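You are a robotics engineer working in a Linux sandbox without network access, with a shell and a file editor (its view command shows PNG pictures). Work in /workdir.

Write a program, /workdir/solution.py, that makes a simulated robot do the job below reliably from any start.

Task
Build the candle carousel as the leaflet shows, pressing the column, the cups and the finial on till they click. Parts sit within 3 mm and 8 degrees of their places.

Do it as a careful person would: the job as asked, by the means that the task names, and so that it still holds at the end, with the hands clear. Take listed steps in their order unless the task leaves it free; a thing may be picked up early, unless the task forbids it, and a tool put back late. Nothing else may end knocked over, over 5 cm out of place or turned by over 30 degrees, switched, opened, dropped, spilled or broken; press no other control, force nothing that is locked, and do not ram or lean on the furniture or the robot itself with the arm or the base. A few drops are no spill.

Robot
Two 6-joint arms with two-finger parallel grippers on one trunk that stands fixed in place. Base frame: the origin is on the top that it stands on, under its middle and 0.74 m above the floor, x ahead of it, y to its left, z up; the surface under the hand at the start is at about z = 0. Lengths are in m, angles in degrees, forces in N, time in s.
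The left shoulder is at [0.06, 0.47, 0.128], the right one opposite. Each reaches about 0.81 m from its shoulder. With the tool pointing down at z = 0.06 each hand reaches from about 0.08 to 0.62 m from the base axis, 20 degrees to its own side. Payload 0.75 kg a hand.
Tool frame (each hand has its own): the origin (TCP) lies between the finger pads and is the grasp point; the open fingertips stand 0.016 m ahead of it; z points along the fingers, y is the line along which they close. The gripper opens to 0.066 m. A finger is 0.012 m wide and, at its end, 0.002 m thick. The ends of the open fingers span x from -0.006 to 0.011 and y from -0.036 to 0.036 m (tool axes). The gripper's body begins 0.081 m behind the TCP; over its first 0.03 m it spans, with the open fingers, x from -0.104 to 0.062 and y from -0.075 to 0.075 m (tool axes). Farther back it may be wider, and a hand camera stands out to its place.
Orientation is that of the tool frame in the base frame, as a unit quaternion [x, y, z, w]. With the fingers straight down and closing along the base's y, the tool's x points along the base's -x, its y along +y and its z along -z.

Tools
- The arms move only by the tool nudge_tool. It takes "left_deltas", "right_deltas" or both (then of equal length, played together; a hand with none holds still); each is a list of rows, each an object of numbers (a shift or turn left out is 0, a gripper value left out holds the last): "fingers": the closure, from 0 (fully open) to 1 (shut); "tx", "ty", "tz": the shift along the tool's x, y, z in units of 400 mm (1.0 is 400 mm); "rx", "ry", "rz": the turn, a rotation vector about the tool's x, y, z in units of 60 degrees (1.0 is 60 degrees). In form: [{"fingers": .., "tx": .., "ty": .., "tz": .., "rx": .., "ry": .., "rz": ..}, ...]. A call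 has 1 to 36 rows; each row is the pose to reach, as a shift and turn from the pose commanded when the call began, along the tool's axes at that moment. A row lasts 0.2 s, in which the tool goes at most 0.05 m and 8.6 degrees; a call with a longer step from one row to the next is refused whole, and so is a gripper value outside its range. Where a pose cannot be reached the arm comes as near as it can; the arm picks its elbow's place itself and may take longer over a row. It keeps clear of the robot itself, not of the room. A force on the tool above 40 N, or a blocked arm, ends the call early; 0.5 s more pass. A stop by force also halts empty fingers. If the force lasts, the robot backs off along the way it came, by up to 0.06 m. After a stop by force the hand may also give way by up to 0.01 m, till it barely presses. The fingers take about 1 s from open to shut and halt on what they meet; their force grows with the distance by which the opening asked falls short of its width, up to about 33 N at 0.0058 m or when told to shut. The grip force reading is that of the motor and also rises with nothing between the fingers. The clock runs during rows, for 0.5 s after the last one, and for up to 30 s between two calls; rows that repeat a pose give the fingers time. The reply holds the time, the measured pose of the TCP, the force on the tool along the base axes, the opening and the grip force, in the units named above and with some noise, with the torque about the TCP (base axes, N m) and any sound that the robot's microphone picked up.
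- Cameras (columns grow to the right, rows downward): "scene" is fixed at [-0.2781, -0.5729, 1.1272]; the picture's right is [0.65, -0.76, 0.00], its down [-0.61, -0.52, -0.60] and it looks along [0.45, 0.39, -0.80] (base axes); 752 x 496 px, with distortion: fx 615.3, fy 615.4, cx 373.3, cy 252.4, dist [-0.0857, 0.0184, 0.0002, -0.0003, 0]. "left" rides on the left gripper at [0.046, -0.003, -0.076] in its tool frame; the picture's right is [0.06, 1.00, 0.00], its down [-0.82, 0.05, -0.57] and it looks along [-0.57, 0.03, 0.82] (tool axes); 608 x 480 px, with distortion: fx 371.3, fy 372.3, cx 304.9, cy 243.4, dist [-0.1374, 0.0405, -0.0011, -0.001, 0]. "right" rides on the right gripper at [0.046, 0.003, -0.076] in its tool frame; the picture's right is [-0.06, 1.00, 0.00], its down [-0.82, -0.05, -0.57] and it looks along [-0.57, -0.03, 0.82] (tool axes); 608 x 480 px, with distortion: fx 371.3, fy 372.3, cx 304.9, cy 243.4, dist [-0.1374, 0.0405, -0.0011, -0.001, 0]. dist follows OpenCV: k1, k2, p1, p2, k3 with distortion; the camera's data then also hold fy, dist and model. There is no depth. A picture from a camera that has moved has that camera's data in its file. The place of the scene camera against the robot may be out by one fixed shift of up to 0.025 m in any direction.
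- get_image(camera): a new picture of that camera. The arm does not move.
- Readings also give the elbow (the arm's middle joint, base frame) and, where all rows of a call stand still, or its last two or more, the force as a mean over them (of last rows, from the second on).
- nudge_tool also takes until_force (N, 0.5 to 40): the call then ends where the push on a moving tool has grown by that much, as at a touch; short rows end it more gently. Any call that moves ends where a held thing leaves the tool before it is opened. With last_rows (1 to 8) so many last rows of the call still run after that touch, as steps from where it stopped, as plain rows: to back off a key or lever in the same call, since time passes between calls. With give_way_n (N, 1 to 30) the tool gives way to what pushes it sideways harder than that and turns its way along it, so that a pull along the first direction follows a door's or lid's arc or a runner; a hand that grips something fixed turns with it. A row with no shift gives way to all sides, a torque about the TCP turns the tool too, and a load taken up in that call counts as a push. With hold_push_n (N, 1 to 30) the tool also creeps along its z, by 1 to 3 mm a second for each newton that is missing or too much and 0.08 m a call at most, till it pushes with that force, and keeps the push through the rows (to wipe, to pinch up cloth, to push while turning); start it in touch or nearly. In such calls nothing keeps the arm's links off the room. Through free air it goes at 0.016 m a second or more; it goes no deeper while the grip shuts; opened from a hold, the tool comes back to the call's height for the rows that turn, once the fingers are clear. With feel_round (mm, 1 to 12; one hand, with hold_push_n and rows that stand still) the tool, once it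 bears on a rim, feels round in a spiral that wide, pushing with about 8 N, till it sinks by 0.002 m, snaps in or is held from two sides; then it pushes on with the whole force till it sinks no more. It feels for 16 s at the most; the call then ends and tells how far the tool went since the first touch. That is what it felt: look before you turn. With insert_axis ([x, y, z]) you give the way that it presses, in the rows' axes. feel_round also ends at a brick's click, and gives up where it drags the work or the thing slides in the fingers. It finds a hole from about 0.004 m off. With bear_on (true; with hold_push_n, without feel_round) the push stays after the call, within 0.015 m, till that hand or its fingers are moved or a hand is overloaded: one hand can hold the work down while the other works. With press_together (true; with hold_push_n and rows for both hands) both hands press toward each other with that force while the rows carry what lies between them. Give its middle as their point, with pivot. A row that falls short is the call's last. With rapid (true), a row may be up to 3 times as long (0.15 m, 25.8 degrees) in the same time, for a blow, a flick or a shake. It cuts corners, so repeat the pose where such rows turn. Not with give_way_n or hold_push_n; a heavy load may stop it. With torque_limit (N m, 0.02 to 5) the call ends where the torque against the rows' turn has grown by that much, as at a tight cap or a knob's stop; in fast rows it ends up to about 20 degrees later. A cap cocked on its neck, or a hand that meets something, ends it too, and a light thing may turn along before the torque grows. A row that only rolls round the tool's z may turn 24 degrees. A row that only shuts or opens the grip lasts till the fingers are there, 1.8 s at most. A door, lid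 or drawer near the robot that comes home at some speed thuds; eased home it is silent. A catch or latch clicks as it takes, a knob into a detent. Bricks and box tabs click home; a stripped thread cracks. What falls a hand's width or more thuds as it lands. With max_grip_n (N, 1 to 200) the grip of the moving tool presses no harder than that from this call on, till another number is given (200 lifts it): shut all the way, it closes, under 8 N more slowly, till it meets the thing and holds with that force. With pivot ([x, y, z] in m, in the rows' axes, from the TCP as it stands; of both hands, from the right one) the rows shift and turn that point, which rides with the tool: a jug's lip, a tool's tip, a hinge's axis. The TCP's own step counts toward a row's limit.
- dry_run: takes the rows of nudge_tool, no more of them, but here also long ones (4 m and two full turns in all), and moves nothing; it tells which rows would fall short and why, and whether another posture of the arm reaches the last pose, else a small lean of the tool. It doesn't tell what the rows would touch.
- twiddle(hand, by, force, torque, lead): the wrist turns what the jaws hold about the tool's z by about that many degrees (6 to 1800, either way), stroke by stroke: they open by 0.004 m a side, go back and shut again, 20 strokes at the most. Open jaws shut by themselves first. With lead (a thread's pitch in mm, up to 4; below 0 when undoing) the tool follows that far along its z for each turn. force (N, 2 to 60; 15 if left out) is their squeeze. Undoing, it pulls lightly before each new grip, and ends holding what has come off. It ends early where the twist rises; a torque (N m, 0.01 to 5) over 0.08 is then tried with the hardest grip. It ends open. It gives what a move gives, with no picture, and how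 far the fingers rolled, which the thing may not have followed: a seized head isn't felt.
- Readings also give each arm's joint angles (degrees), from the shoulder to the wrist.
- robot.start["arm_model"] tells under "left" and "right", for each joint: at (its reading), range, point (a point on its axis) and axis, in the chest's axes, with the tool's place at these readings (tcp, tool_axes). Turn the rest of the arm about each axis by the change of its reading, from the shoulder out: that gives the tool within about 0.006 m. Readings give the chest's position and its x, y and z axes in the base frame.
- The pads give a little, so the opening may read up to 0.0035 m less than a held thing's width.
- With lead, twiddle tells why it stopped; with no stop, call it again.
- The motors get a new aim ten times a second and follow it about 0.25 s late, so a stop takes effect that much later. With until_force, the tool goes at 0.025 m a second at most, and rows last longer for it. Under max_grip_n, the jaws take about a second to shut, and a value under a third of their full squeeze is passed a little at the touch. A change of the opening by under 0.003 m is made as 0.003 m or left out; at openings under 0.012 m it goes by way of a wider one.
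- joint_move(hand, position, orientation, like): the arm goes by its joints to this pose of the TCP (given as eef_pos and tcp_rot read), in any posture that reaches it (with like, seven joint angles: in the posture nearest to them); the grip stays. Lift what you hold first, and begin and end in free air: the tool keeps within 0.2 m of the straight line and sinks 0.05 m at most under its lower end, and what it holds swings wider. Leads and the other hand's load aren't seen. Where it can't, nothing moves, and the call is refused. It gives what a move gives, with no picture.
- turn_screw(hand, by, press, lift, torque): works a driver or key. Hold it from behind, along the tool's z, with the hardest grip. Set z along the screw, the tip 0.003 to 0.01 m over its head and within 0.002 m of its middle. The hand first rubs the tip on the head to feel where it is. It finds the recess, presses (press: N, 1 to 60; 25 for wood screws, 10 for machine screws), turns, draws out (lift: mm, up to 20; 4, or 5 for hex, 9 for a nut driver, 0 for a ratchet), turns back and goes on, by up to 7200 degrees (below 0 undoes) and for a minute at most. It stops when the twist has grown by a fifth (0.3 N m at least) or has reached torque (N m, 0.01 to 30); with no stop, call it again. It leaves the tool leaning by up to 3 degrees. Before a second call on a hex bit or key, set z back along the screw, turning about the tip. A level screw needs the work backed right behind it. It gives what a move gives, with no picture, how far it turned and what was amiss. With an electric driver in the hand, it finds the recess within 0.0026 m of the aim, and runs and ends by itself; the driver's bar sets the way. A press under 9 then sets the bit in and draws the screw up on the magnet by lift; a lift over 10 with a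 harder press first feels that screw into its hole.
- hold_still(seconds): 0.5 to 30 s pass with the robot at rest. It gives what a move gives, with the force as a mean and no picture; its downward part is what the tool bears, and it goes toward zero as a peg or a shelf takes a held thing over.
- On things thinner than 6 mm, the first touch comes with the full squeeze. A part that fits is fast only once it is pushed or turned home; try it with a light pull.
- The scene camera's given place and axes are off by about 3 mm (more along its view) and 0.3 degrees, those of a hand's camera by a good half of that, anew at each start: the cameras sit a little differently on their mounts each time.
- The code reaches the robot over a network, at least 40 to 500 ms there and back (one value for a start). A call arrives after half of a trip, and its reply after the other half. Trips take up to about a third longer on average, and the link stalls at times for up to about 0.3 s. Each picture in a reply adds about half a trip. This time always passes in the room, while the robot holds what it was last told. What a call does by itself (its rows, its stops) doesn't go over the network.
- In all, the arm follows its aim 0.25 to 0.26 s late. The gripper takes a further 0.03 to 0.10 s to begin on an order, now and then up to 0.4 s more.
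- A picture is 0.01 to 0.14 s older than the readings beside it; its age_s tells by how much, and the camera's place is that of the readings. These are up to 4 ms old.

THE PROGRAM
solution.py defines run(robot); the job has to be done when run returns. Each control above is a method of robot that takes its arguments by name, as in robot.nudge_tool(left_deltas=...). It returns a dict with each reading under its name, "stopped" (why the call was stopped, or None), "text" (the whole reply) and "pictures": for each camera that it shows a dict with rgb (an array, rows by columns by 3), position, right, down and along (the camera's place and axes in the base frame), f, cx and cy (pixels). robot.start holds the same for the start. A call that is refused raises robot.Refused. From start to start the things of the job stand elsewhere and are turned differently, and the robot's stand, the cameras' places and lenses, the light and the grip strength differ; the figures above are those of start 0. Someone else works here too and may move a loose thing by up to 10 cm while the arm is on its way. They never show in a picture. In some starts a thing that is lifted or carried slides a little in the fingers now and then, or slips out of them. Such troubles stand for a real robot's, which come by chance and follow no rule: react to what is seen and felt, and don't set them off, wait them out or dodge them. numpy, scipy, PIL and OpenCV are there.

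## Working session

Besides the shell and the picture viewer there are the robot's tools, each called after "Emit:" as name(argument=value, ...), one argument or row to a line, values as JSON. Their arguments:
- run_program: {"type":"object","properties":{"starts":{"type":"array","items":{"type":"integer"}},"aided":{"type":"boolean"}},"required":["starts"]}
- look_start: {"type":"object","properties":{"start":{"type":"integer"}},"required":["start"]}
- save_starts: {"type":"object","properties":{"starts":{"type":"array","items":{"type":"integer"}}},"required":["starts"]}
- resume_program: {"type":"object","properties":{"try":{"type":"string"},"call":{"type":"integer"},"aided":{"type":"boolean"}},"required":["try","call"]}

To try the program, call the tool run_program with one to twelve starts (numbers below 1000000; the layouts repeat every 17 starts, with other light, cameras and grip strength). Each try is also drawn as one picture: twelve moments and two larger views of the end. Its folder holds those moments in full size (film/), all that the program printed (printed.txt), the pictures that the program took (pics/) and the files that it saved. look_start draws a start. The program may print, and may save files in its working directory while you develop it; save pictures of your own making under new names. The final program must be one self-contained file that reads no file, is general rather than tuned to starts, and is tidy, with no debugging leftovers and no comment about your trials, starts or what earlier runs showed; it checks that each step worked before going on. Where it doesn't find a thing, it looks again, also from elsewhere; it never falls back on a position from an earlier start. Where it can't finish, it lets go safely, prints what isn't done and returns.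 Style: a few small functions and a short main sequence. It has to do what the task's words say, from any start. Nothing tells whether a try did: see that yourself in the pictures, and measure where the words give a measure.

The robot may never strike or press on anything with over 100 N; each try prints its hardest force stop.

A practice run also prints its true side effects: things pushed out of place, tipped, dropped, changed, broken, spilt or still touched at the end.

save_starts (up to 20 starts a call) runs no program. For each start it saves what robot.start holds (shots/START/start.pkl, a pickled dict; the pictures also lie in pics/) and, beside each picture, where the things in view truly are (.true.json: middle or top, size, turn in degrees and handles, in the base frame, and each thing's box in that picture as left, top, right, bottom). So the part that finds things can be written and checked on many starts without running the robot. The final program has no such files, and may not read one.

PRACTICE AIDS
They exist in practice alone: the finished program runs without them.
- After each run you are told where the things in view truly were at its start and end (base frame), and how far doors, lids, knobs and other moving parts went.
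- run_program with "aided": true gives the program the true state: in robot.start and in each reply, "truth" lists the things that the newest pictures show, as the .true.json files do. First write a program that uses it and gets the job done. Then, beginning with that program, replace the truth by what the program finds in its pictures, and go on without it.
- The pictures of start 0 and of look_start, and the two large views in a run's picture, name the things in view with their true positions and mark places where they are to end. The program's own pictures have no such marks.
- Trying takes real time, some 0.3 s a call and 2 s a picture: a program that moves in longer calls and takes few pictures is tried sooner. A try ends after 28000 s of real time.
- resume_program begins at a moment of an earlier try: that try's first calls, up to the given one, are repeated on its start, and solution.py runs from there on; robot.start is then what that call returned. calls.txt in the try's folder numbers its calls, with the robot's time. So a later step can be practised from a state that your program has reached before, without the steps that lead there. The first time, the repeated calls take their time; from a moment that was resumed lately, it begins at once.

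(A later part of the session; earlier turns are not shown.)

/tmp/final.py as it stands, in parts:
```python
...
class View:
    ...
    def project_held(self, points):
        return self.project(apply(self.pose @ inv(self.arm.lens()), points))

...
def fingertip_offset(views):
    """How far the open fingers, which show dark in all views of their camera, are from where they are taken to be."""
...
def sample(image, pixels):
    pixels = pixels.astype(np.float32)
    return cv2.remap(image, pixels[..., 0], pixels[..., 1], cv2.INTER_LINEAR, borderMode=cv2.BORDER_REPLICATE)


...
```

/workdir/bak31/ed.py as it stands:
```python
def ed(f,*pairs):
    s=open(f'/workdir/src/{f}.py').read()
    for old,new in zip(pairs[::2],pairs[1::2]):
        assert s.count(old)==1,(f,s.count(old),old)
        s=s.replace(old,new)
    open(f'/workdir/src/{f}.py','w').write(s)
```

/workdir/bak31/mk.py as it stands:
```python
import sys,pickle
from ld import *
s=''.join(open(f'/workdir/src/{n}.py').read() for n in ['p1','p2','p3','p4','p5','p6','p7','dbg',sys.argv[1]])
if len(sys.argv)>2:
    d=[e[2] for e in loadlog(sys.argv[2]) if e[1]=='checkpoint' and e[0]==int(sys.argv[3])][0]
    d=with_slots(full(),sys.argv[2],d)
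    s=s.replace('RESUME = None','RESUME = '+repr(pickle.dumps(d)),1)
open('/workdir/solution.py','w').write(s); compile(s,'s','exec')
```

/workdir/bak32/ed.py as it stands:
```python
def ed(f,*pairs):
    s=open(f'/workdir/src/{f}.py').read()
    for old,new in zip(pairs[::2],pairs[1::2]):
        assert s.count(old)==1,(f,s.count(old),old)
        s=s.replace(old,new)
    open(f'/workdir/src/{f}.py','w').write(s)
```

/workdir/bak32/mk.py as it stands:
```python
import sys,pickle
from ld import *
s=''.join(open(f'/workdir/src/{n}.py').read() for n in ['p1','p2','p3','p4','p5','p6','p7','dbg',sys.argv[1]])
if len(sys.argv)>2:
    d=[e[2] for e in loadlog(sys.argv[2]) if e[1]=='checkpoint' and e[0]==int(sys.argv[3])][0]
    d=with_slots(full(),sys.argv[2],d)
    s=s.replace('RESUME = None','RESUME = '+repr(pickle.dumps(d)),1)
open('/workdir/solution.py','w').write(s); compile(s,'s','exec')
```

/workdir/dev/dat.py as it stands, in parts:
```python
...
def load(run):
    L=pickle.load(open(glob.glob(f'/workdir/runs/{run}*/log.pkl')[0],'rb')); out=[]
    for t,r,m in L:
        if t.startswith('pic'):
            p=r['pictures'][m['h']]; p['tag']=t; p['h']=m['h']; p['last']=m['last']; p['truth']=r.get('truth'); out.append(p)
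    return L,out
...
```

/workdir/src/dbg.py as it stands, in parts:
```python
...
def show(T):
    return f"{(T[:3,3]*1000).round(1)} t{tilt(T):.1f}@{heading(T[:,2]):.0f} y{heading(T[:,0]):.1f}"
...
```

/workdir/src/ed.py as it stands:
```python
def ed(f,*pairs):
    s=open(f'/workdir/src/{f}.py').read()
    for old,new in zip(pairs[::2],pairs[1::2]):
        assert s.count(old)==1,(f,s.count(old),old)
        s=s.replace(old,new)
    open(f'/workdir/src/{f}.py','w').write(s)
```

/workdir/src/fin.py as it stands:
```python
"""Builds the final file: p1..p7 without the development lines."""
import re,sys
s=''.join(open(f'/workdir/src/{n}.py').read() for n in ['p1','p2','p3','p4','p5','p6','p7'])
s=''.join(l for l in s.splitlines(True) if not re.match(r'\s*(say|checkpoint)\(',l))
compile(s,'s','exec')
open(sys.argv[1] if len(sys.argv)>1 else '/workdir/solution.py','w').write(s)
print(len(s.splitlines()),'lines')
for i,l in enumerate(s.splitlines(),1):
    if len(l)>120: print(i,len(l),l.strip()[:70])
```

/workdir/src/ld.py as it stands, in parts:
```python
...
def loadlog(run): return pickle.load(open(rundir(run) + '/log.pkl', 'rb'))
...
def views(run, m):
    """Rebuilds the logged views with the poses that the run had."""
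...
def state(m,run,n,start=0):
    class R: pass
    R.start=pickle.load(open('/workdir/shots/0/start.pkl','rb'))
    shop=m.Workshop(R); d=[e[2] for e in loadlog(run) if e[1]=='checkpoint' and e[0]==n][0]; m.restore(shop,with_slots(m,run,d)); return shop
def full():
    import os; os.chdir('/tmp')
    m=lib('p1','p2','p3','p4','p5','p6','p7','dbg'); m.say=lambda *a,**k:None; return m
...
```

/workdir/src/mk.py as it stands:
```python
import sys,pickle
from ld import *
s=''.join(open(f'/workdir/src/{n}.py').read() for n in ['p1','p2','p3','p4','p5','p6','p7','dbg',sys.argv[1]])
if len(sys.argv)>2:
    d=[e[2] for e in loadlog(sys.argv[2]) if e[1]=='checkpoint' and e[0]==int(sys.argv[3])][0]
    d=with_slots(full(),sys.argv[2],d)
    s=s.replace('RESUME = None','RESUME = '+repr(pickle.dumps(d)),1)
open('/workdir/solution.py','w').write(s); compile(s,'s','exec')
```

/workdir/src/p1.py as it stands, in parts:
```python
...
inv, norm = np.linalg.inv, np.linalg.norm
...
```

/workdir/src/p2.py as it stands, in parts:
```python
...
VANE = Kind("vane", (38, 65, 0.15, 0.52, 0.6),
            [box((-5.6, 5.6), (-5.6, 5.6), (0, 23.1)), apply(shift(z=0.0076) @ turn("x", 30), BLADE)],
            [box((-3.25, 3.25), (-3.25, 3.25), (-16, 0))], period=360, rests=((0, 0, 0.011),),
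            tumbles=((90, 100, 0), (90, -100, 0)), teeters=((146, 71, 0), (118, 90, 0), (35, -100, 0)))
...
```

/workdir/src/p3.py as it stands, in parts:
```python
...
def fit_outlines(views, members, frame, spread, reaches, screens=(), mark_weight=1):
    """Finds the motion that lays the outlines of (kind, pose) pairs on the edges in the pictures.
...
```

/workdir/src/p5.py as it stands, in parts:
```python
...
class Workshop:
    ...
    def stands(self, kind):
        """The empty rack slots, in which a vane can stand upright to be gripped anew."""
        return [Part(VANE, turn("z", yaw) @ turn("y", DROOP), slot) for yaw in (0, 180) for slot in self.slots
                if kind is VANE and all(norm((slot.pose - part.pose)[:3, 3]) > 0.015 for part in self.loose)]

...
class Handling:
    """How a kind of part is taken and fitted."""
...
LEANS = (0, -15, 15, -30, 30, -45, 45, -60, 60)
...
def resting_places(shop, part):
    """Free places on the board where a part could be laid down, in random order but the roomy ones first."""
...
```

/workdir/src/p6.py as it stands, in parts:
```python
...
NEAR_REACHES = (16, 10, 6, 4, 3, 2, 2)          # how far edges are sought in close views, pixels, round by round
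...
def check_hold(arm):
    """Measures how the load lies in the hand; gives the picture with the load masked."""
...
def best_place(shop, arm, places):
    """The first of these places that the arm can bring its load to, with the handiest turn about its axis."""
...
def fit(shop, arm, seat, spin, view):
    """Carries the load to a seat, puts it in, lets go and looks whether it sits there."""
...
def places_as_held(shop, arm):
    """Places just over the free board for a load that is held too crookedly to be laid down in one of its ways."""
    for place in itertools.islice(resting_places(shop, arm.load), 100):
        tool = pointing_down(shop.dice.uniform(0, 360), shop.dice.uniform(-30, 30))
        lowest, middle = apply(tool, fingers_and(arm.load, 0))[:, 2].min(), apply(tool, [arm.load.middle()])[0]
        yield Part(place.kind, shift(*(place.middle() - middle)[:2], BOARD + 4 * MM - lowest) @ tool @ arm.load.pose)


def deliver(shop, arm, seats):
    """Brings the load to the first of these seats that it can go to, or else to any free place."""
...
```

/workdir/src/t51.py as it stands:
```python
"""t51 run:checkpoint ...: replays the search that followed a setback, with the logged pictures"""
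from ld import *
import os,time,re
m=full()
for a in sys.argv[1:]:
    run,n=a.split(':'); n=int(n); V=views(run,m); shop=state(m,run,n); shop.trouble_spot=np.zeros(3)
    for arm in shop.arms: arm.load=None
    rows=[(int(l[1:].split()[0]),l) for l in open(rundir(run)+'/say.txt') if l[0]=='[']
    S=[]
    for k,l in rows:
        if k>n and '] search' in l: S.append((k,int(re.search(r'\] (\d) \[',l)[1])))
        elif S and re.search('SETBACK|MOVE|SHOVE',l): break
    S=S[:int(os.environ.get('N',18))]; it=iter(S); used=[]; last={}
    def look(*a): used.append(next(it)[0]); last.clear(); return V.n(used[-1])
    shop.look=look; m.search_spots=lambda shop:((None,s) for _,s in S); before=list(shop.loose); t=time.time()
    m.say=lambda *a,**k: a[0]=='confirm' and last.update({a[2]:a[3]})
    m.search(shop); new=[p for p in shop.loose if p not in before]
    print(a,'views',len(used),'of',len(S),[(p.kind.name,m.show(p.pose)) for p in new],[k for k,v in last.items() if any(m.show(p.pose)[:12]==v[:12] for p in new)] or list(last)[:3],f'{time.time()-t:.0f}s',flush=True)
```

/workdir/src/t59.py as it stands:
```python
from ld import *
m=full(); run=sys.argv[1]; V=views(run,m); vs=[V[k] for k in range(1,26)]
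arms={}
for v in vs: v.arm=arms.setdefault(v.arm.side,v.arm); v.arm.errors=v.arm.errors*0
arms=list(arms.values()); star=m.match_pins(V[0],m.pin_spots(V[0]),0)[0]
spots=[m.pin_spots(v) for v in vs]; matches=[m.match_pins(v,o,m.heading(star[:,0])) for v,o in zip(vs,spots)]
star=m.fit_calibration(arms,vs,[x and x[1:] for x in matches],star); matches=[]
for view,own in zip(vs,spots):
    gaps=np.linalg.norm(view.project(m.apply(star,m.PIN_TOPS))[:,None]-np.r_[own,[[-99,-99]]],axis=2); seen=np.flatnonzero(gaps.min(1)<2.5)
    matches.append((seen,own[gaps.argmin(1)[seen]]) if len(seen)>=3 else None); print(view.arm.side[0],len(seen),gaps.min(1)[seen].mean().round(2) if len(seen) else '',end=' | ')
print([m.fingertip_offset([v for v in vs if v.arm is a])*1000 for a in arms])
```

```bash
cd /workdir/src; export OMP_NUM_THREADS=1; python - <<'E'
from ed import ed
ed('p6','''def deliver(shop, arm, seats):
    """Brings the load to the first of these seats that it can go to, or else to any free place."""
    view = check_hold(arm)
    seats = [*seats, *shop.stands(arm.load.kind)] if arm.hold_known and seats is not None else []
    places = itertools.chain(seats, itertools.islice(resting_places(shop, arm.load), 200), places_as_held(shop, arm))
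    place, spin = best_place(shop, arm, places)
''','''def deliver(shop, arm, places):
    """Brings the load to the first of these places that it can go to, or else to any free place."""
    view, free = check_hold(arm), itertools.islice(resting_places(shop, arm.load), 200)
    place, spin = best_place(shop, arm, itertools.chain(places * arm.hold_known, free, places_as_held(shop, arm)))
''','inv(tool) @ pose, share > 0.35','inv(tool) @ pose, bool(share > 0.35)',
'    deliver(shop, arm, [place])','    deliver(shop, arm, [place] + shop.stands(part.kind))')
ed('p7','''            return deliver(shop, arm, [seat for seat in seats if seat.kind is arm.load.kind and shop.stumbles % 3])
''','''            own = [seat for seat in seats if seat.kind is arm.load.kind and shop.stumbles % 3]
            return deliver(shop, arm, own + shop.stands(arm.load.kind) * (shop.stumbles < 6))
''','deliver(shop, arm, resting_places(shop, arm.load))','deliver(shop, arm, [])')
E
../sy 032_start438 1000 1300 'confirm|  down|examine' | grep -v "^.... \(end\|touch\)" | cut -c1-120 | head -50
```

```text
1006 host hub 0.88 0.81 [-0.3 0.9 -0.3] [328 6.9 186] t2.7@-90 y-4.5 1
1006 MOVE vane right from [400 -233 39] t3.1@27 y-0.7 to [356 19 205] t2.8@-33 y25 True lean 30
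1009 refit vane 0.80 [1.5 0.7 -0.2] [401 -232 38] t2.2@27 y-1.5
1012 refit vane 0.69 [0.1 -0.1 -0.3] [402 -232 38] t2.0@29 y-1.5
1016 grasp err [-0.6 0.2 0.3] [1.8, 0.8, 1.6] [45 8.1 117 -35 39 72]
1019 hold vane 0.61 40 open 0.0099 [-0.7 0 -0.8] [-0 -1.7 0.1]
1020 hold vane 0.66 40 open 0.0099 [0.4 -0.1 -1.4] [0.4 -1 0.2]
1020 to [356 19 205] t2.8@-33 y25 True
1022 hold vane 0.63 40 open 0.0099 [-5.7 -0.5 -21] [-0.4 13 -1.4]
1022 host hub 0.89 0.28 [0.1 0 0.1] [328 6.9 186] t2.8@-95 y-4.2 1
1025 hold vane 0.39 40 open 0.0099 [8.2 -0.3 10] [-1.7 -13 -0.9]
1025 host hub 0.75 0.09 [-1.7 -1.3 0.9] [327 5.6 187] t3.0@14 y-0.0 1
1027 hover [0 0] [0.6 0.1 26] [64 35 37 -15 85 33]
1035 hold vane 0.59 40 open 0.0099 [0.1 0 0.9] [-0.6 -1.3 0.1]
1035 host hub 0.90 0.07 [0.7 0.8 -0.2] [327 6.4 187] t2.0@-19 y0.4 1
1043 hover [-1.5 -1] [-0.4 0.4 31] [64 38 30 -15 91 30]
1053 hold vane 0.62 40 open 0.0099 [-0.2 0.1 0.5] [0.1 -0.4 0.3]
1053 host hub 0.92 0.06 [0.5 0.3 -0.4] [328 6.7 186] t1.9@-27 y-2.7 1
1058 hover [-1 -1.5] [0.3 0.4 28] [63 36 34 -14 88 33]
1067 hold vane 0.63 40 open 0.0099 [-0.1 -0 0.5] [-0.9 0.2 -0.3]
1067 host hub 0.95 0.07 [-0 -0.2 -0.1] [328 6.6 186] t2.2@-31 y-4.2 1
1069 hover [2 0.5] [-0.8 0.5 25] [63 38 31 -14 90 35]
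1076 hold vane 0.62 40 open 0.0099 [-0.1 0.1 0.2] [-0.2 0.2 0.2]
1076 host hub 0.96 0.07 [0.1 0.2 0.1] [328 6.7 186] t2.2@-31 y-5.9 1
1078 hover [-1.5 1.5] [-0.6 1.1 25] [63 39 29 -15 92 36]
1086 hold vane 0.54 40 open 0.0099 [0.3 0.1 -0.8] [0.4 -1.4 0.7]
1086 host hub 0.97 0.06 [0 -0 -0.1] [328 6.7 186] t2.2@-37 y-8.5 1
1086 SETBACK the vane has turned too far in the hand
1097 host star base 0.89 0.62 [-0.9 -0.3 -0.3] [327 6.3 12] t0.2@-127 y-0.9 1
1097 host hub 0.83 0.89 [0.3 -0.1 -0] [328 6.5 186] t1.9@-39 y-3.4 1
1097 TURN -30 0.7297963447982625 left [326 -24 203] t4.0@-70 y-93
1101 host hub 0.82 0.45 [-0.3 -0.6 -0.5] [327 5.9 185] t1.7@-28 y-3.4 1
1112 host hub 0.78 0.46 [0 -0.5 0.3] [327 5.7 186] t2.1@-142 y-29 1
1115 hold vane 0.73 40 open 0.0099 [-7.5 -0.5 -15] [-0.3 1.7 -1.3]
1115 SETBACK the vane cannot be set down as it is held
1127 host star base 0.85 0.60 [0.2 -0.4 -0.3] [328 5.9 12] t0.2@-127 y-0.8 1
1127 host hub 0.81 0.79 [0.4 1 0.5] [328 6.3 186] t2.7@-144 y-28 1
1130 hold vane 0.91 1 open 0.0099 [0.2 -0.5 -0.7] [-0.4 0.8 -1.4]
1130 SETBACK the vane cannot be set down as it is held
1144 host star base 0.91 0.54 [-0 0.2 -0.4] [328 6.1 12] t0.2@-113 y-0.8 1
1144 host hub 0.84 0.79 [0.3 -0.1 0.2] [328 6.3 186] t2.9@-145 y-28 1
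1147 hold vane 0.73 40 open 0.0099 [-0.5 -0.5 -0.5] [-0.3 -0.2 -1.3]
1147 SETBACK the vane cannot be set down as it is held
1157 host star base 0.89 0.59 [-0 -0.1 0.2] [328 6 12] t0.2@-105 y-0.9 1
1157 host hub 0.76 0.76 [-0.3 -0 -0] [328 6.3 186] t2.6@-152 y-28 1
1160 hold vane 0.83 1 open 0.0099 [0.2 -0.5 -0.5] [-0.4 0.5 -1.2]
1160 SETBACK the vane cannot be set down as it is held
1171 host star base 0.86 0.63 [0.1 0.2 0.2] [328 6.2 12] t0.2@-102 y-0.9 1
1171 host hub 0.81 0.84 [-0.1 -0.1 -0.2] [328 6.4 186] t2.8@-152 y-28 1
1173 hold vane 0.83 1 open 0.0099 [0.1 -0.5 -0.5] [-0.4 0.6 -1.2]
```

```bash
cd /workdir/src; export OMP_NUM_THREADS=1; python - <<'E'
from ed import ed
ed('p6','''        change, share, _ = fit_outlines([view], [(kind, pose)], frame, spread, NEAR_REACHES)
        fits.append((share - 0.12 * bool(fits), change @ pose))
        if fits[-1][0] > 0.75:
            break
    share, pose = max(fits, key=lambda fit: fit[0])
''','''        change, share, shown = fit_outlines([view], [(kind, pose)], frame, spread, NEAR_REACHES)
        fits.append((share * min(1, 1.1 * shown / fits[0][1]) - 0.12 if fits else share, shown + 0.01, change @ pose))
        if fits[-1][0] > 0.75:
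            break
    share, _, pose = max(fits, key=lambda fit: fit[0])
''')
E
cat > t63.py <<'E'
from ld import *
import time,itertools,resource
m=full(); run='032_start438'; L=loadlog(run); n=1130
shop=state(m,run,n); r=[e[3] for e in L if e[0]<=n and e[3] and 'left_eef_pos' in e[3]][-1]
for a in shop.arms: a.reply=r
a=[a for a in shop.arms if a.load][0]; t=time.time(); print(m.show(a.load.pose))
p,s=m.best_place(shop,a,itertools.chain(itertools.islice(m.resting_places(shop,a.load),200),m.places_as_held(shop,a))); print(m.show(p.pose),time.time()-t, m.show(p.pose@s@m.inv(a.load.pose)))
E
python t63.py; python t59.py 032_start441; ../sy 032_start441 0 200 '' "array" | cut -c100-; python t51.py 032_start443:221 032_start445:125 032_start445:650
```

```text
[ 8.6 -0.5 -0.6] t151.6@179 y178.4
[ 254.5 -229.    80.4] t50.4@36 y37.5 11.81993293762207 [ 260.5 -224.1   76.6] t157.9@-145 y-144.7
l 4 0.22 | l 6 0.46 | l 5 0.22 | l 5 0.19 | l 5 0.22 | l 6 0.36 | l 6 0.42 | l 5 0.51 | l 6 0.18 | l 5 0.37 | l 5 0.39 | l 6 0.21 | r 5 0.6 | r 5 0.38 | r 3 1.95 | r 6 0.45 | r 6 0.39 | r 5 1.12 | r 5 1.28 | r 4 0.51 | r 6 0.5 | r 5 0.36 | r 0  | r 6 0.39 | l 5 0.54 | [array([ 1.3,  0. , -0.9]), array([-0.3, -1.4,  0.7])]
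[array([0.2, -0.2, -0.7]), array([0.3, -0.4, -1.3])]
032_start443:221 views 2 of 2 [('cup', '[ 378.1 -167.8   14.3] t0.6@146 y146.0')] ['1.28 0.99 2'] 6s
032_start445:125 views 2 of 2 [('column', '[293.8  87.2  36.1] t94.3@-27 y153.4')] ['1.18 0.97 2'] 6s
032_start445:650 views 2 of 2 [('hub', '[ 384.3 -194.2   35.1] t167.1@-63 y110.9')] ['1.19 0.92 2'] 7s
```

```bash
cd /workdir/src; export OMP_NUM_THREADS=1; cat > t64.py <<'E'
from ld import *
m=full()
def old(views):
    grey = np.percentile([view.lab[..., 0] for view in views], 80, axis=0).astype(np.float32)
    window, corners = np.mgrid[-22:22:0.25, -22:22:0.25].T, []
    for guess, inward in zip(views[0].project_held(m.FINGERTIPS), (-1, 1)):
        levels = m.sample(grey, guess + window)
        dark = window[levels < np.percentile(levels, [3, 60]).mean()]
        corners.append(guess + dark[np.argmax(dark @ [inward, -1])])
    fit = m.least_squares(lambda offset: (views[0].project_held(m.FINGERTIPS + offset) - corners).ravel(), np.zeros(3))
    return fit.x
for run in sys.argv[1:]:
    V=views(run,m); vs=[V[k] for k in range(1,26)]
    for s in ('left','right'):
        o=[v for v in vs if v.arm.side==s]; print(run[-3:],s,old(o)*1000,m.fingertip_offset(o)*1000)
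E
python t64.py 032_start441 032_start443 032_start438; python fin.py /tmp/final.py; python mk.py x3; rm -rf /workdir/bak33; cp -r /workdir/src /workdir/bak33
```

```text
441 left [0.4 2.4 2.6] [0.4 2.4 2.6]
441 right [-2.6  1.7  0.8] [-2.6  1.7  0.8]
443 left [-0.1 -2.1 -0.3] [ 0.  -2.1 -0.4]
443 right [-0.2  1.5 -2.6] [-0.2  1.5 -2.6]
438 left [-2.2  0.3  1.5] [-2.2  0.3  1.5]
438 right [ 0.2  1.3 -0.4] [ 0.2  1.3 -0.4]
1790 lines
1066 131 VANE: Handling(((19.5, 11), (19, 15), (21.5, 12), (-9.5, 14.5)), 0.011
```

```bash
cd /workdir/src; export OMP_NUM_THREADS=1; python - <<'E'
from ed import ed
ed('p5','''    VANE: Handling(((19.5, 11), (19, 15), (21.5, 12), (-9.5, 14.5)), 0.011, LEANS + (-68, 68, -75, 75), 0.016, 0.0105, (2.5, 7.5)),''',
'''    VANE: Handling(((19.5, 11), (19, 15), (21.5, 12), (-9.5, 14.5)), 0.011,
                   LEANS + (-68, 68, -75, 75), 0.016, 0.0105, (2.5, 7.5)),''')
E
python mk.py x3
```

```text
(no output)
```

Emit:
run_program(
  starts=[452,453,454,455,456,457,458,459,460,462,463,465],
)

```text
start 452: the program ran to its end; ended at 1776 s after 1037 calls; force stops 0; side effects: none; picture: runs/033_start452/film.png
truly, at the start (base frame, m): star base middle [0.337, 0.008, 0.03], turned -90.0 degrees; carousel candle middle [0.303, 0.371, 0.059], turned -90.0 degrees; carousel candle middle [0.303, 0.327, 0.059], turned -90.0 degrees; carousel candle middle [0.303, 0.283, 0.059], turned -90.0 degrees; carousel candle middle [0.303, 0.239, 0.059], turned -90.0 degrees; carousel candle middle [0.303, 0.195, 0.059], turned -90.0 degrees; fan hub middle [0.468, -0.127, 0.033], turned -90.0 degrees; fan vane middle [0.443, 0.37, 0.041], turned 0.0 degrees; fan vane middle [0.443, 0.308, 0.041], turned 0.0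 degrees; fan vane middle [0.443, 0.246, 0.041], turned 0.0 degrees; fan vane middle [0.443, -0.23, 0.041], turned 0.0 degrees; fan vane middle [0.443, -0.292, 0.041], turned 0.0 degrees; fan vane middle [0.443, -0.354, 0.041], turned 0.0 degrees; centre column middle [0.481, 0.027, 0.027], turned -117.0 degrees; candle cup middle [0.168, -0.237, 0.015], turned -73.0 degrees; candle cup middle [0.365, -0.168, 0.027], turned -7.0 degrees
truly, at the end (base frame, m): star base middle [0.337, 0.008, 0.03], turned -90.0 degrees; carousel candle middle [0.354, 0.088, 0.086], turned -11.0 degrees; carousel candle middle [0.412, 0.008, 0.086], turned 45.0 degrees; carousel candle middle [0.26, -0.042, 0.086], turned -9.0 degrees; carousel candle middle [0.26, 0.058, 0.086], turned -120.0 degrees; carousel candle middle [0.354, -0.072, 0.086], turned -83.0 degrees; fan hub middle [0.328, 0.009, 0.207], turned 28.0 degrees; fan vane middle [0.391, 0.042, 0.205], turned 28.0 degrees; fan vane middle [0.267, 0.046, 0.206], turned 148.0 degrees; fan vane middle [0.326, -0.063, 0.206], turned -92.0 degrees; fan vane middle [0.265, -0.025, 0.206], turned -152.0 degrees; fan vane middle [0.33, 0.08, 0.205], turned 88.0 degrees; fan vane middle [0.389, -0.029, 0.206], turned -32.0 degrees; centre column middle [0.328, 0.008, 0.124], turned -161.0 degrees; candle cup middle [0.354, -0.072, 0.049], turned 5.0 degrees; candle cup middle [0.354, 0.088, 0.049], turned 41.0 degrees
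The carousel is built.

start 453: the program ran to its end; ended at 1947 s after 1163 calls; force stops 0; side effects: none; picture: runs/033_start453/film.png
truly, at the start (base frame, m): star base middle [0.337, 0.008, 0.03], turned -90.0 degrees; carousel candle middle [0.303, 0.371, 0.059], turned -90.0 degrees; carousel candle middle [0.303, 0.327, 0.059], turned -90.0 degrees; carousel candle middle [0.303, 0.283, 0.059], turned -90.0 degrees; carousel candle middle [0.303, 0.239, 0.059], turned -90.0 degrees; carousel candle middle [0.303, 0.195, 0.059], turned -90.0 degrees; fan hub middle [0.468, -0.127, 0.033], turned -90.0 degrees; fan vane middle [0.443, 0.37, 0.041], turned 0.0 degrees; fan vane middle [0.443, 0.308, 0.04], turned 0.0 degrees; fan vane middle [0.443, 0.246, 0.041], turned 0.0 degrees; fan vane middle [0.443, -0.23, 0.041], turned 0.0 degrees; fan vane middle [0.443, -0.292, 0.041], turned 0.0 degrees; fan vane middle [0.443, -0.354, 0.041], turned 0.0 degrees; centre column middle [0.4, 0.18, 0.026], turned 70.0 degrees; candle cup middle [0.294, -0.141, 0.027], turned 18.0 degrees; candle cup middle [0.323, -0.215, 0.027], turned -90.0 degrees
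truly, at the end (base frame, m): star base middle [0.337, 0.008, 0.03], turned -90.0 degrees; carousel candle middle [0.259, -0.041, 0.086], turned 44.0 degrees; carousel candle middle [0.412, 0.008, 0.086], turned 46.0 degrees; carousel candle middle [0.26, 0.057, 0.086], turned -106.0 degrees; carousel candle middle [0.354, 0.088, 0.086], turned -110.0 degrees; carousel candle middle [0.354, -0.072, 0.086], turned -139.0 degrees; fan hub middle [0.327, 0.008, 0.207], turned 149.0 degrees; fan vane middle [0.265, -0.027, 0.203], turned -151.0 degrees; fan vane middle [0.329, 0.079, 0.205], turned 89.0 degrees; fan vane middle [0.389, -0.028, 0.209], turned -31.0 degrees; fan vane middle [0.327, -0.063, 0.206], turned -91.0 degrees; fan vane middle [0.39, 0.043, 0.208], turned 29.0 degrees; fan vane middle [0.267, 0.045, 0.202], turned 149.0 degrees; centre column middle [0.328, 0.008, 0.124], turned 60.0 degrees; candle cup middle [0.412, 0.008, 0.049], turned 130.0 degrees; candle cup middle [0.26, 0.057, 0.049], turned 111.0 degrees
Setback: a cup is not where it was
Setback: the right arm fell short: stopped in row 7 (right hand): the held thing left the tool; the commanded pose is now the measured one
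The carousel is built.

start 454: the program ran to its end; ended at 1512 s after 1028 calls; force stops 0; side effects: none; picture: runs/033_start454/film.png
truly, at the start (base frame, m): star base middle [0.337, 0.008, 0.03], turned -90.0 degrees; carousel candle middle [0.303, 0.371, 0.059], turned -90.0 degrees; carousel candle middle [0.303, 0.327, 0.059], turned -90.0 degrees; carousel candle middle [0.303, 0.283, 0.059], turned -90.0 degrees; carousel candle middle [0.303, 0.239, 0.059], turned -90.0 degrees; carousel candle middle [0.303, 0.195, 0.059], turned -90.0 degrees; fan hub middle [0.468, -0.127, 0.033], turned -90.0 degrees; fan vane middle [0.443, 0.37, 0.041], turned 0.0 degrees; fan vane middle [0.443, 0.308, 0.041], turned 0.0 degrees; fan vane middle [0.443, 0.246, 0.041], turned 0.0 degrees; fan vane middle [0.443, -0.23, 0.041], turned 0.0 degrees; fan vane middle [0.443, -0.292, 0.04], turned 0.0 degrees; fan vane middle [0.443, -0.354, 0.041], turned 0.0 degrees; centre column middle [0.484, 0.172, 0.027], turned -110.0 degrees; candle cup middle [0.2, -0.333, 0.018], turned -102.0 degrees; candle cup middle [0.32, -0.184, 0.027], turned 95.0 degrees
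truly, at the end (base frame, m): star base middle [0.337, 0.008, 0.03], turned -90.0 degrees; carousel candle middle [0.261, -0.041, 0.087], turned 19.0 degrees; carousel candle middle [0.354, 0.088, 0.086], turned 4.0 degrees; carousel candle middle [0.412, 0.008, 0.086], turned 49.0 degrees; carousel candle middle [0.261, 0.058, 0.086], turned 109.0 degrees; carousel candle middle [0.353, -0.071, 0.087], turned -47.0 degrees; fan hub middle [0.328, 0.009, 0.207], turned -109.0 degrees; fan vane middle [0.398, 0.022, 0.205], turned 11.0 degrees; fan vane middle [0.304, -0.059, 0.208], turned -109.0 degrees; fan vane middle [0.282, 0.063, 0.205], turned 131.0 degrees; fan vane middle [0.352, 0.076, 0.204], turned 71.0 degrees; fan vane middle [0.258, -0.005, 0.207], turned -169.0 degrees; fan vane middle [0.375, -0.045, 0.207], turned -49.0 degrees; centre column middle [0.328, 0.008, 0.124], turned 37.0 degrees; candle cup middle [0.412, 0.008, 0.049], turned 126.0 degrees; candle cup middle [0.26, -0.041, 0.049], turned 118.0 degrees
The carousel is built.

start 455: the program ran to its end; ended at 1448 s after 1020 calls; force stops 0; side effects: none; picture: runs/033_start455/film.png
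truly, at the start (base frame, m): star base middle [0.337, 0.008, 0.03], turned -90.0 degrees; carousel candle middle [0.303, 0.371, 0.059], turned -90.0 degrees; carousel candle middle [0.303, 0.327, 0.059], turned -90.0 degrees; carousel candle middle [0.303, 0.283, 0.059], turned -90.0 degrees; carousel candle middle [0.303, 0.239, 0.059], turned -90.0 degrees; carousel candle middle [0.303, 0.195, 0.059], turned -90.0 degrees; fan hub middle [0.468, -0.127, 0.033], turned -90.0 degrees; fan vane middle [0.443, 0.37, 0.041], turned 0.0 degrees; fan vane middle [0.443, 0.308, 0.041], turned 0.0 degrees; fan vane middle [0.443, 0.246, 0.041], turned 0.0 degrees; fan vane middle [0.443, -0.23, 0.041], turned 0.0 degrees; fan vane middle [0.443, -0.292, 0.041], turned 0.0 degrees; fan vane middle [0.443, -0.354, 0.041], turned 0.0 degrees; centre column middle [0.494, 0.134, 0.027], turned 80.0 degrees; candle cup middle [0.191, -0.276, 0.015], turned -148.0 degrees; candle cup middle [0.385, -0.141, 0.027], turned 21.0 degrees
truly, at the end (base frame, m): star base middle [0.337, 0.008, 0.03], turned -90.0 degrees; carousel candle middle [0.26, -0.041, 0.086], turned -57.0 degrees; carousel candle middle [0.354, 0.088, 0.086], turned 25.0 degrees; carousel candle middle [0.26, 0.057, 0.086], turned 18.0 degrees; carousel candle middle [0.412, 0.007, 0.086], turned 70.0 degrees; carousel candle middle [0.354, -0.072, 0.086], turned -62.0 degrees; fan hub middle [0.328, 0.008, 0.207], turned 147.0 degrees; fan vane middle [0.265, -0.025, 0.203], turned -153.0 degrees; fan vane middle [0.331, 0.079, 0.206], turned 87.0 degrees; fan vane middle [0.388, -0.03, 0.208], turned -33.0 degrees; fan vane middle [0.391, 0.041, 0.208], turned 27.0 degrees; fan vane middle [0.325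, -0.063, 0.206], turned -93.0 degrees; fan vane middle [0.268, 0.047, 0.203], turned 147.0 degrees; centre column middle [0.328, 0.008, 0.124], turned 39.0 degrees; candle cup middle [0.354, -0.072, 0.049], turned 75.0 degrees; candle cup middle [0.26, -0.041, 0.049], turned 162.0 degrees
The carousel is built.

start 456: the program ran to its end; ended at 1543 s after 1035 calls; force stops 0; side effects: none; picture: runs/033_start456/film.png
truly, at the start (base frame, m): star base middle [0.337, 0.008, 0.03], turned -90.0 degrees; carousel candle middle [0.303, 0.371, 0.059], turned -90.0 degrees; carousel candle middle [0.303, 0.327, 0.059], turned -90.0 degrees; carousel candle middle [0.303, 0.283, 0.059], turned -90.0 degrees; carousel candle middle [0.303, 0.239, 0.059], turned -90.0 degrees; carousel candle middle [0.303, 0.195, 0.059], turned -90.0 degrees; fan hub middle [0.468, -0.127, 0.033], turned -90.0 degrees; fan vane middle [0.443, 0.37, 0.041], turned 0.0 degrees; fan vane middle [0.443, 0.308, 0.04], turned 0.0 degrees; fan vane middle [0.443, 0.246, 0.041], turned 0.0 degrees; fan vane middle [0.443, -0.23, 0.041], turned 0.0 degrees; fan vane middle [0.443, -0.292, 0.041], turned 0.0 degrees; fan vane middle [0.443, -0.354, 0.041], turned 0.0 degrees; centre column middle [0.503, 0.054, 0.026], turned -12.0 degrees; candle cup middle [0.201, -0.345, 0.015], turned 162.0 degrees; candle cup middle [0.342, -0.153, 0.027], turned -37.0 degrees
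truly, at the end (base frame, m): star base middle [0.337, 0.008, 0.03], turned -90.0 degrees; carousel candle middle [0.354, 0.089, 0.087], turned 67.0 degrees; carousel candle middle [0.26, -0.041, 0.086], turned -31.0 degrees; carousel candle middle [0.412, 0.009, 0.086], turned 12.0 degrees; carousel candle middle [0.26, 0.057, 0.086], turned 154.0 degrees; carousel candle middle [0.355, -0.072, 0.086], turned -152.0 degrees; fan hub middle [0.328, 0.008, 0.207], turned 148.0 degrees; fan vane middle [0.265, -0.025, 0.205], turned -152.0 degrees; fan vane middle [0.331, 0.079, 0.203], turned 88.0 degrees; fan vane middle [0.388, -0.03, 0.209], turned -32.0 degrees; fan vane middle [0.325, -0.063, 0.208], turned -92.0 degrees; fan vane middle [0.268, 0.046, 0.203], turned 148.0 degrees; fan vane middle [0.391, 0.041, 0.206], turned 28.0 degrees; centre column middle [0.328, 0.008, 0.124], turned 52.0 degrees; candle cup middle [0.412, 0.008, 0.049], turned 114.0 degrees; candle cup middle [0.26, -0.042, 0.049], turned 11.0 degrees
The carousel is built.

start 457: the program ran to its end; ended at 1742 s after 1166 calls; force stops 0; side effects: none; picture: runs/033_start457/film.png
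truly, at the start (base frame, m): star base middle [0.333, 0.053, 0.03], turned -91.0 degrees; carousel candle middle [0.304, 0.416, 0.059], turned -91.0 degrees; carousel candle middle [0.303, 0.372, 0.059], turned -91.0 degrees; carousel candle middle [0.302, 0.328, 0.059], turned -91.0 degrees; carousel candle middle [0.302, 0.284, 0.059], turned -91.0 degrees; carousel candle middle [0.301, 0.24, 0.059], turned -91.0 degrees; fan hub middle [0.462, -0.084, 0.033], turned -91.0 degrees; fan vane middle [0.444, 0.413, 0.041], turned -1.0 degrees; fan vane middle [0.443, 0.351, 0.04], turned -1.0 degrees; fan vane middle [0.442, 0.289, 0.041], turned -1.0 degrees; fan vane middle [0.436, -0.187, 0.041], turned -1.0 degrees; fan vane middle [0.435, -0.249, 0.041], turned -1.0 degrees; fan vane middle [0.434, -0.311, 0.041], turned -1.0 degrees; centre column middle [0.44, 0.21, 0.027], turned -65.0 degrees; candle cup middle [0.238, -0.19, 0.027], turned 90.0 degrees; candle cup middle [0.329, -0.135, 0.027], turned -64.0 degrees
truly, at the end (base frame, m): star base middle [0.333, 0.052, 0.03], turned -91.0 degrees; carousel candle middle [0.348, -0.027, 0.087], turned -149.0 degrees; carousel candle middle [0.407, 0.052, 0.087], turned -87.0 degrees; carousel candle middle [0.254, 0.004, 0.086], turned -5.0 degrees; carousel candle middle [0.256, 0.103, 0.086], turned -80.0 degrees; carousel candle middle [0.351, 0.133, 0.087], turned 39.0 degrees; fan hub middle [0.323, 0.052, 0.207], turned -93.0 degrees; fan vane middle [0.32, -0.019, 0.204], turned -93.0 degrees; fan vane middle [0.387, 0.084, 0.207], turned 27.0 degrees; fan vane middle [0.327, 0.123, 0.207], turned 87.0 degrees; fan vane middle [0.383, 0.013, 0.206], turned -33.0 degrees; fan vane middle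 [0.264, 0.091, 0.206], turned 147.0 degrees; fan vane middle [0.26, 0.02, 0.204], turned -153.0 degrees; centre column middle [0.323, 0.052, 0.124], turned 5.0 degrees; candle cup middle [0.256, 0.103, 0.049], turned -21.0 degrees; candle cup middle [0.348, -0.028, 0.049], turned 127.0 degrees
Setback: the left arm fell short: stopped in row 7 (left hand): the held thing left the tool; the commanded pose is now the measured one
Setback: a finial is not where it was
Setback: the left hand does not get to its place
The carousel is built.

start 458: the program ran to its end; ended at 2094 s after 1222 calls; force stops 0; side effects: none; picture: runs/033_start458/film.png
truly, at the start (base frame, m): star base middle [0.337, 0.008, 0.03], turned -90.0 degrees; carousel candle middle [0.303, 0.371, 0.059], turned -90.0 degrees; carousel candle middle [0.303, 0.327, 0.059], turned -90.0 degrees; carousel candle middle [0.303, 0.283, 0.059], turned -90.0 degrees; carousel candle middle [0.303, 0.239, 0.059], turned -90.0 degrees; carousel candle middle [0.303, 0.195, 0.059], turned -90.0 degrees; fan hub middle [0.468, -0.127, 0.033], turned -90.0 degrees; fan vane middle [0.443, 0.37, 0.041], turned 0.0 degrees; fan vane middle [0.443, 0.308, 0.041], turned 0.0 degrees; fan vane middle [0.443, 0.246, 0.041], turned 0.0 degrees; fan vane middle [0.443, -0.23, 0.041], turned 0.0 degrees; fan vane middle [0.443, -0.292, 0.041], turned 0.0 degrees; fan vane middle [0.443, -0.354, 0.041], turned 0.0 degrees; centre column middle [0.498, 0.063, 0.024], turned -31.0 degrees; candle cup middle [0.185, -0.13, 0.015], turned 159.0 degrees; candle cup middle [0.323, -0.215, 0.027], turned -90.0 degrees
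truly, at the end (base frame, m): star base middle [0.336, 0.008, 0.03], turned -91.0 degrees; carousel candle middle [0.354, 0.087, 0.087], turned 165.0 degrees; carousel candle middle [0.259, 0.058, 0.086], turned 158.0 degrees; carousel candle middle [0.411, 0.007, 0.086], turned 48.0 degrees; carousel candle middle [0.351, -0.073, 0.087], turned -110.0 degrees; fan hub middle [0.328, 0.008, 0.207], turned -35.0 degrees; fan vane middle [0.392, 0.038, 0.202], turned 25.0 degrees; fan vane middle [0.322, -0.063, 0.208], turned -95.0 degrees; fan vane middle [0.269, 0.048, 0.207], turned 145.0 degrees; fan vane middle [0.333, 0.079, 0.204], turned 85.0 degrees; fan vane middle [0.263, -0.022, 0.209], turned -155.0 degrees; fan vane middle [0.386, -0.033, 0.204], turned -35.0 degrees; centre column middle [0.327, 0.008, 0.124], turned 172.0 degrees; candle cup middle [0.354, 0.087, 0.049], turned -117.0 degrees; candle cup middle [0.26, 0.058, 0.049], turned -127.0 degrees; candle cup middle [0.411, 0.007, 0.049], turned -146.0 degrees
Setback: a finial is not where it was
Setback: a cup is not where it was
Setback: the right arm fell short: stopped in row 6 (right hand): the held thing left the tool; the commanded pose is now the measured one
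Setback: the right arm fell short: stopped in row 8 (right hand): the held thing left the tool; the commanded pose is now the measured one
Setback: the right arm fell short: stopped in row 6 (right hand): the held thing left the tool; the commanded pose is now the measured one
Setback: the left hand does not get to its place
The carousel is built.

start 459: the program ran to its end; ended at 1636 s after 1074 calls; force stops 0; side effects: none; picture: runs/033_start459/film.png
truly, at the start (base frame, m): star base middle [0.337, -0.042, 0.03], turned -90.0 degrees; carousel candle middle [0.303, 0.321, 0.059], turned -90.0 degrees; carousel candle middle [0.303, 0.277, 0.059], turned -90.0 degrees; carousel candle middle [0.303, 0.233, 0.059], turned -90.0 degrees; carousel candle middle [0.303, 0.189, 0.059], turned -90.0 degrees; carousel candle middle [0.303, 0.145, 0.059], turned -90.0 degrees; fan hub middle [0.468, -0.177, 0.033], turned -90.0 degrees; fan vane middle [0.443, 0.32, 0.041], turned 0.0 degrees; fan vane middle [0.443, 0.258, 0.041], turned 0.0 degrees; fan vane middle [0.443, 0.196, 0.041], turned 0.0 degrees; fan vane middle [0.443, -0.28, 0.041], turned 0.0 degrees; fan vane middle [0.443, -0.342, 0.041], turned 0.0 degrees; fan vane middle [0.443, -0.404, 0.041], turned 0.0 degrees; centre column middle [0.394, 0.115, 0.027], turned -168.0 degrees; candle cup middle [0.166, -0.192, 0.015], turned 157.0 degrees; candle cup middle [0.371, -0.212, 0.027], turned 55.0 degrees
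truly, at the end (base frame, m): star base middle [0.337, -0.042, 0.03], turned -90.0 degrees; carousel candle middle [0.26, -0.091, 0.086], turned 29.0 degrees; carousel candle middle [0.412, -0.043, 0.087], turned -9.0 degrees; carousel candle middle [0.259, 0.007, 0.087], turned -106.0 degrees; carousel candle middle [0.354, 0.037, 0.086], turned 38.0 degrees; carousel candle middle [0.353, -0.122, 0.086], turned -9.0 degrees; fan hub middle [0.328, -0.042, 0.207], turned -88.0 degrees; fan vane middle [0.267, -0.079, 0.206], turned -148.0 degrees; fan vane middle [0.39, -0.075, 0.208], turned -28.0 degrees; fan vane middle [0.325, 0.029, 0.202], turned 92.0 degrees; fan vane middle [0.388, -0.005, 0.205], turned 32.0 degrees; fan vane middle [0.265, -0.008, 0.203], turned 152.0 degrees; fan vane middle [0.33, -0.113, 0.209], turned -88.0 degrees; centre column middle [0.328, -0.042, 0.124], turned 47.0 degrees; candle cup middle [0.354, 0.038, 0.049], turned -158.0 degrees; candle cup middle [0.353, -0.122, 0.049], turned -112.0 degrees
Setback: the cup has turned too far in the hand
The carousel is built.

start 460: the program ran to its end; ended at 1737 s after 1066 calls; force stops 0; side effects: none; picture: runs/033_start460/film.png
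truly, at the start (base frame, m): star base middle [0.337, 0.008, 0.03], turned -90.0 degrees; carousel candle middle [0.303, 0.371, 0.059], turned -90.0 degrees; carousel candle middle [0.303, 0.327, 0.059], turned -90.0 degrees; carousel candle middle [0.303, 0.283, 0.059], turned -90.0 degrees; carousel candle middle [0.303, 0.239, 0.059], turned -90.0 degrees; carousel candle middle [0.303, 0.195, 0.059], turned -90.0 degrees; fan hub middle [0.468, -0.127, 0.033], turned -90.0 degrees; fan vane middle [0.443, 0.37, 0.041], turned 0.0 degrees; fan vane middle [0.443, 0.308, 0.041], turned 0.0 degrees; fan vane middle [0.443, 0.246, 0.041], turned 0.0 degrees; fan vane middle [0.443, -0.23, 0.041], turned 0.0 degrees; fan vane middle [0.443, -0.292, 0.041], turned 0.0 degrees; fan vane middle [0.443, -0.354, 0.041], turned 0.0 degrees; centre column middle [0.43, 0.163, 0.027], turned -169.0 degrees; candle cup middle [0.176, -0.21, 0.015], turned 82.0 degrees; candle cup middle [0.34, -0.145, 0.027], turned -49.0 degrees
truly, at the end (base frame, m): star base middle [0.337, 0.008, 0.03], turned -90.0 degrees; carousel candle middle [0.26, -0.042, 0.086], turned -94.0 degrees; carousel candle middle [0.259, 0.058, 0.086], turned -16.0 degrees; carousel candle middle [0.411, 0.009, 0.087], turned -13.0 degrees; carousel candle middle [0.353, 0.088, 0.087], turned -35.0 degrees; carousel candle middle [0.354, -0.072, 0.087], turned -154.0 degrees; fan hub middle [0.328, 0.008, 0.207], turned -101.0 degrees; fan vane middle [0.395, 0.032, 0.205], turned 19.0 degrees; fan vane middle [0.26, -0.015, 0.206], turned -161.0 degrees; fan vane middle [0.274, 0.055, 0.205], turned 139.0 degrees; fan vane middle [0.381, -0.038, 0.206], turned -41.0 degrees; fan vane middle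 [0.314, -0.061, 0.206], turned -101.0 degrees; fan vane middle [0.341, 0.078, 0.205], turned 79.0 degrees; centre column middle [0.328, 0.008, 0.124], turned 38.0 degrees; candle cup middle [0.353, 0.088, 0.049], turned 87.0 degrees; candle cup middle [0.412, 0.008, 0.049], turned 52.0 degrees
Setback: the star base is not where it was
The carousel is built.

start 462: the program ran to its end; ended at 1599 s after 999 calls; force stops 0; side effects: none; picture: runs/033_start462/film.png
truly, at the start (base frame, m): star base middle [0.287, -0.092, 0.03], turned -90.0 degrees; carousel candle middle [0.253, 0.271, 0.059], turned -90.0 degrees; carousel candle middle [0.253, 0.227, 0.059], turned -90.0 degrees; carousel candle middle [0.253, 0.183, 0.059], turned -90.0 degrees; carousel candle middle [0.253, 0.139, 0.059], turned -90.0 degrees; carousel candle middle [0.253, 0.095, 0.059], turned -90.0 degrees; fan hub middle [0.418, -0.227, 0.033], turned -90.0 degrees; fan vane middle [0.393, 0.27, 0.041], turned 0.0 degrees; fan vane middle [0.393, 0.208, 0.041], turned 0.0 degrees; fan vane middle [0.393, 0.146, 0.041], turned 0.0 degrees; fan vane middle [0.393, -0.33, 0.041], turned 0.0 degrees; fan vane middle [0.393, -0.392, 0.041], turned 0.0 degrees; fan vane middle [0.393, -0.454, 0.041], turned 0.0 degrees; centre column middle [0.372, 0.051, 0.027], turned -28.0 degrees; candle cup middle [0.192, -0.277, 0.027], turned -25.0 degrees; candle cup middle [0.28, -0.279, 0.027], turned 92.0 degrees
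truly, at the end (base frame, m): star base middle [0.287, -0.092, 0.03], turned -90.0 degrees; carousel candle middle [0.362, -0.092, 0.086], turned -72.0 degrees; carousel candle middle [0.303, -0.012, 0.087], turned 151.0 degrees; carousel candle middle [0.21, -0.042, 0.086], turned -88.0 degrees; carousel candle middle [0.305, -0.171, 0.087], turned -114.0 degrees; carousel candle middle [0.211, -0.14, 0.087], turned -111.0 degrees; fan hub middle [0.278, -0.092, 0.207], turned 93.0 degrees; fan vane middle [0.214, -0.059, 0.203], turned 153.0 degrees; fan vane middle [0.337, -0.053, 0.209], turned 33.0 degrees; fan vane middle [0.281, -0.163, 0.205], turned -87.0 degrees; fan vane middle [0.274, -0.021, 0.206], turned 93.0 degrees; fan vane middle [0.218, -0.131, 0.203], turned -147.0 degrees; fan vane middle [0.341, -0.124, 0.208], turned -27.0 degrees; centre column middle [0.278, -0.092, 0.124], turned 42.0 degrees; candle cup middle [0.21, -0.141, 0.049], turned -118.0 degrees; candle cup middle [0.304, -0.012, 0.049], turned 155.0 degrees
The carousel is built.

start 463: the program ran to its end; ended at 1969 s after 1183 calls; force stops 0; side effects: none; picture: runs/033_start463/film.png
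truly, at the start (base frame, m): star base middle [0.337, 0.008, 0.03], turned -90.0 degrees; carousel candle middle [0.303, 0.371, 0.059], turned -90.0 degrees; carousel candle middle [0.303, 0.327, 0.059], turned -90.0 degrees; carousel candle middle [0.303, 0.283, 0.059], turned -90.0 degrees; carousel candle middle [0.303, 0.239, 0.059], turned -90.0 degrees; carousel candle middle [0.303, 0.195, 0.059], turned -90.0 degrees; fan hub middle [0.468, -0.127, 0.033], turned -90.0 degrees; fan vane middle [0.443, 0.37, 0.041], turned 0.0 degrees; fan vane middle [0.443, 0.308, 0.041], turned 0.0 degrees; fan vane middle [0.443, 0.246, 0.041], turned 0.0 degrees; fan vane middle [0.443, -0.23, 0.041], turned 0.0 degrees; fan vane middle [0.443, -0.292, 0.041], turned 0.0 degrees; fan vane middle [0.443, -0.354, 0.041], turned 0.0 degrees; centre column middle [0.477, 0.173, 0.027], turned -120.0 degrees; candle cup middle [0.183, -0.247, 0.015], turned 64.0 degrees; candle cup middle [0.381, -0.163, 0.027], turned 5.0 degrees
truly, at the end (base frame, m): star base middle [0.337, 0.008, 0.03], turned -90.0 degrees; carousel candle middle [0.26, 0.057, 0.086], turned 144.0 degrees; carousel candle middle [0.354, 0.088, 0.086], turned -107.0 degrees; carousel candle middle [0.412, 0.007, 0.086], turned 66.0 degrees; carousel candle middle [0.26, -0.042, 0.087], turned -32.0 degrees; carousel candle middle [0.355, -0.072, 0.087], turned -137.0 degrees; fan hub middle [0.328, 0.008, 0.207], turned 44.0 degrees; fan vane middle [0.379, 0.058, 0.204], turned 44.0 degrees; fan vane middle [0.259, 0.027, 0.203], turned 165.0 degrees; fan vane middle [0.346, -0.061, 0.209], turned -76.0 degrees; fan vane middle [0.396, -0.011, 0.208], turned -16.0 degrees; fan vane middle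 [0.277, -0.042, 0.207], turned -135.0 degrees; fan vane middle [0.31, 0.077, 0.202], turned 104.0 degrees; centre column middle [0.328, 0.008, 0.124], turned 44.0 degrees; candle cup middle [0.354, -0.072, 0.049], turned 60.0 degrees; candle cup middle [0.26, -0.042, 0.049], turned -92.0 degrees
Setback: no hand can bring a hub to its seat
Setback: a hub lay where no hand could take it
Setback: a vane sticks in its rack
The carousel is built.

start 465: the program ran to its end; ended at 1676 s after 1074 calls; force stops 0; side effects: none; picture: runs/033_start465/film.png
truly, at the start (base frame, m): star base middle [0.337, 0.108, 0.03], turned -90.0 degrees; carousel candle middle [0.303, 0.471, 0.059], turned -90.0 degrees; carousel candle middle [0.303, 0.427, 0.059], turned -90.0 degrees; carousel candle middle [0.303, 0.383, 0.059], turned -90.0 degrees; carousel candle middle [0.303, 0.339, 0.059], turned -90.0 degrees; carousel candle middle [0.303, 0.295, 0.059], turned -90.0 degrees; fan hub middle [0.468, -0.027, 0.033], turned -90.0 degrees; fan vane middle [0.443, 0.47, 0.041], turned 0.0 degrees; fan vane middle [0.443, 0.408, 0.041], turned 0.0 degrees; fan vane middle [0.443, 0.346, 0.041], turned 0.0 degrees; fan vane middle [0.443, -0.13, 0.041], turned 0.0 degrees; fan vane middle [0.443, -0.192, 0.041], turned 0.0 degrees; fan vane middle [0.443, -0.254, 0.041], turned 0.0 degrees; centre column middle [0.494, 0.269, 0.027], turned 82.0 degrees; candle cup middle [0.187, -0.179, 0.018], turned 22.0 degrees; candle cup middle [0.323, -0.115, 0.027], turned -90.0 degrees
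truly, at the end (base frame, m): star base middle [0.337, 0.108, 0.03], turned -90.0 degrees; carousel candle middle [0.354, 0.028, 0.086], turned -104.0 degrees; carousel candle middle [0.26, 0.157, 0.086], turned -29.0 degrees; carousel candle middle [0.412, 0.109, 0.086], turned -72.0 degrees; carousel candle middle [0.355, 0.187, 0.086], turned -102.0 degrees; carousel candle middle [0.26, 0.059, 0.086], turned 168.0 degrees; fan hub middle [0.328, 0.108, 0.207], turned -54.0 degrees; fan vane middle [0.298, 0.044, 0.206], turned -114.0 degrees; fan vane middle [0.287, 0.166, 0.204], turned 125.0 degrees; fan vane middle [0.357, 0.173, 0.205], turned 65.0 degrees; fan vane middle [0.369, 0.05, 0.208], turned -54.0 degrees; fan vane middle [0.399, 0.115, 0.207], turned 5.0 degrees; fan vane middle [0.257, 0.102, 0.204], turned -174.0 degrees; centre column middle [0.328, 0.108, 0.124], turned 49.0 degrees; candle cup middle [0.412, 0.108, 0.049], turned -49.0 degrees; candle cup middle [0.354, 0.028, 0.049], turned 147.0 degrees
Setback: a vane sticks in its rack
The carousel is built.
```

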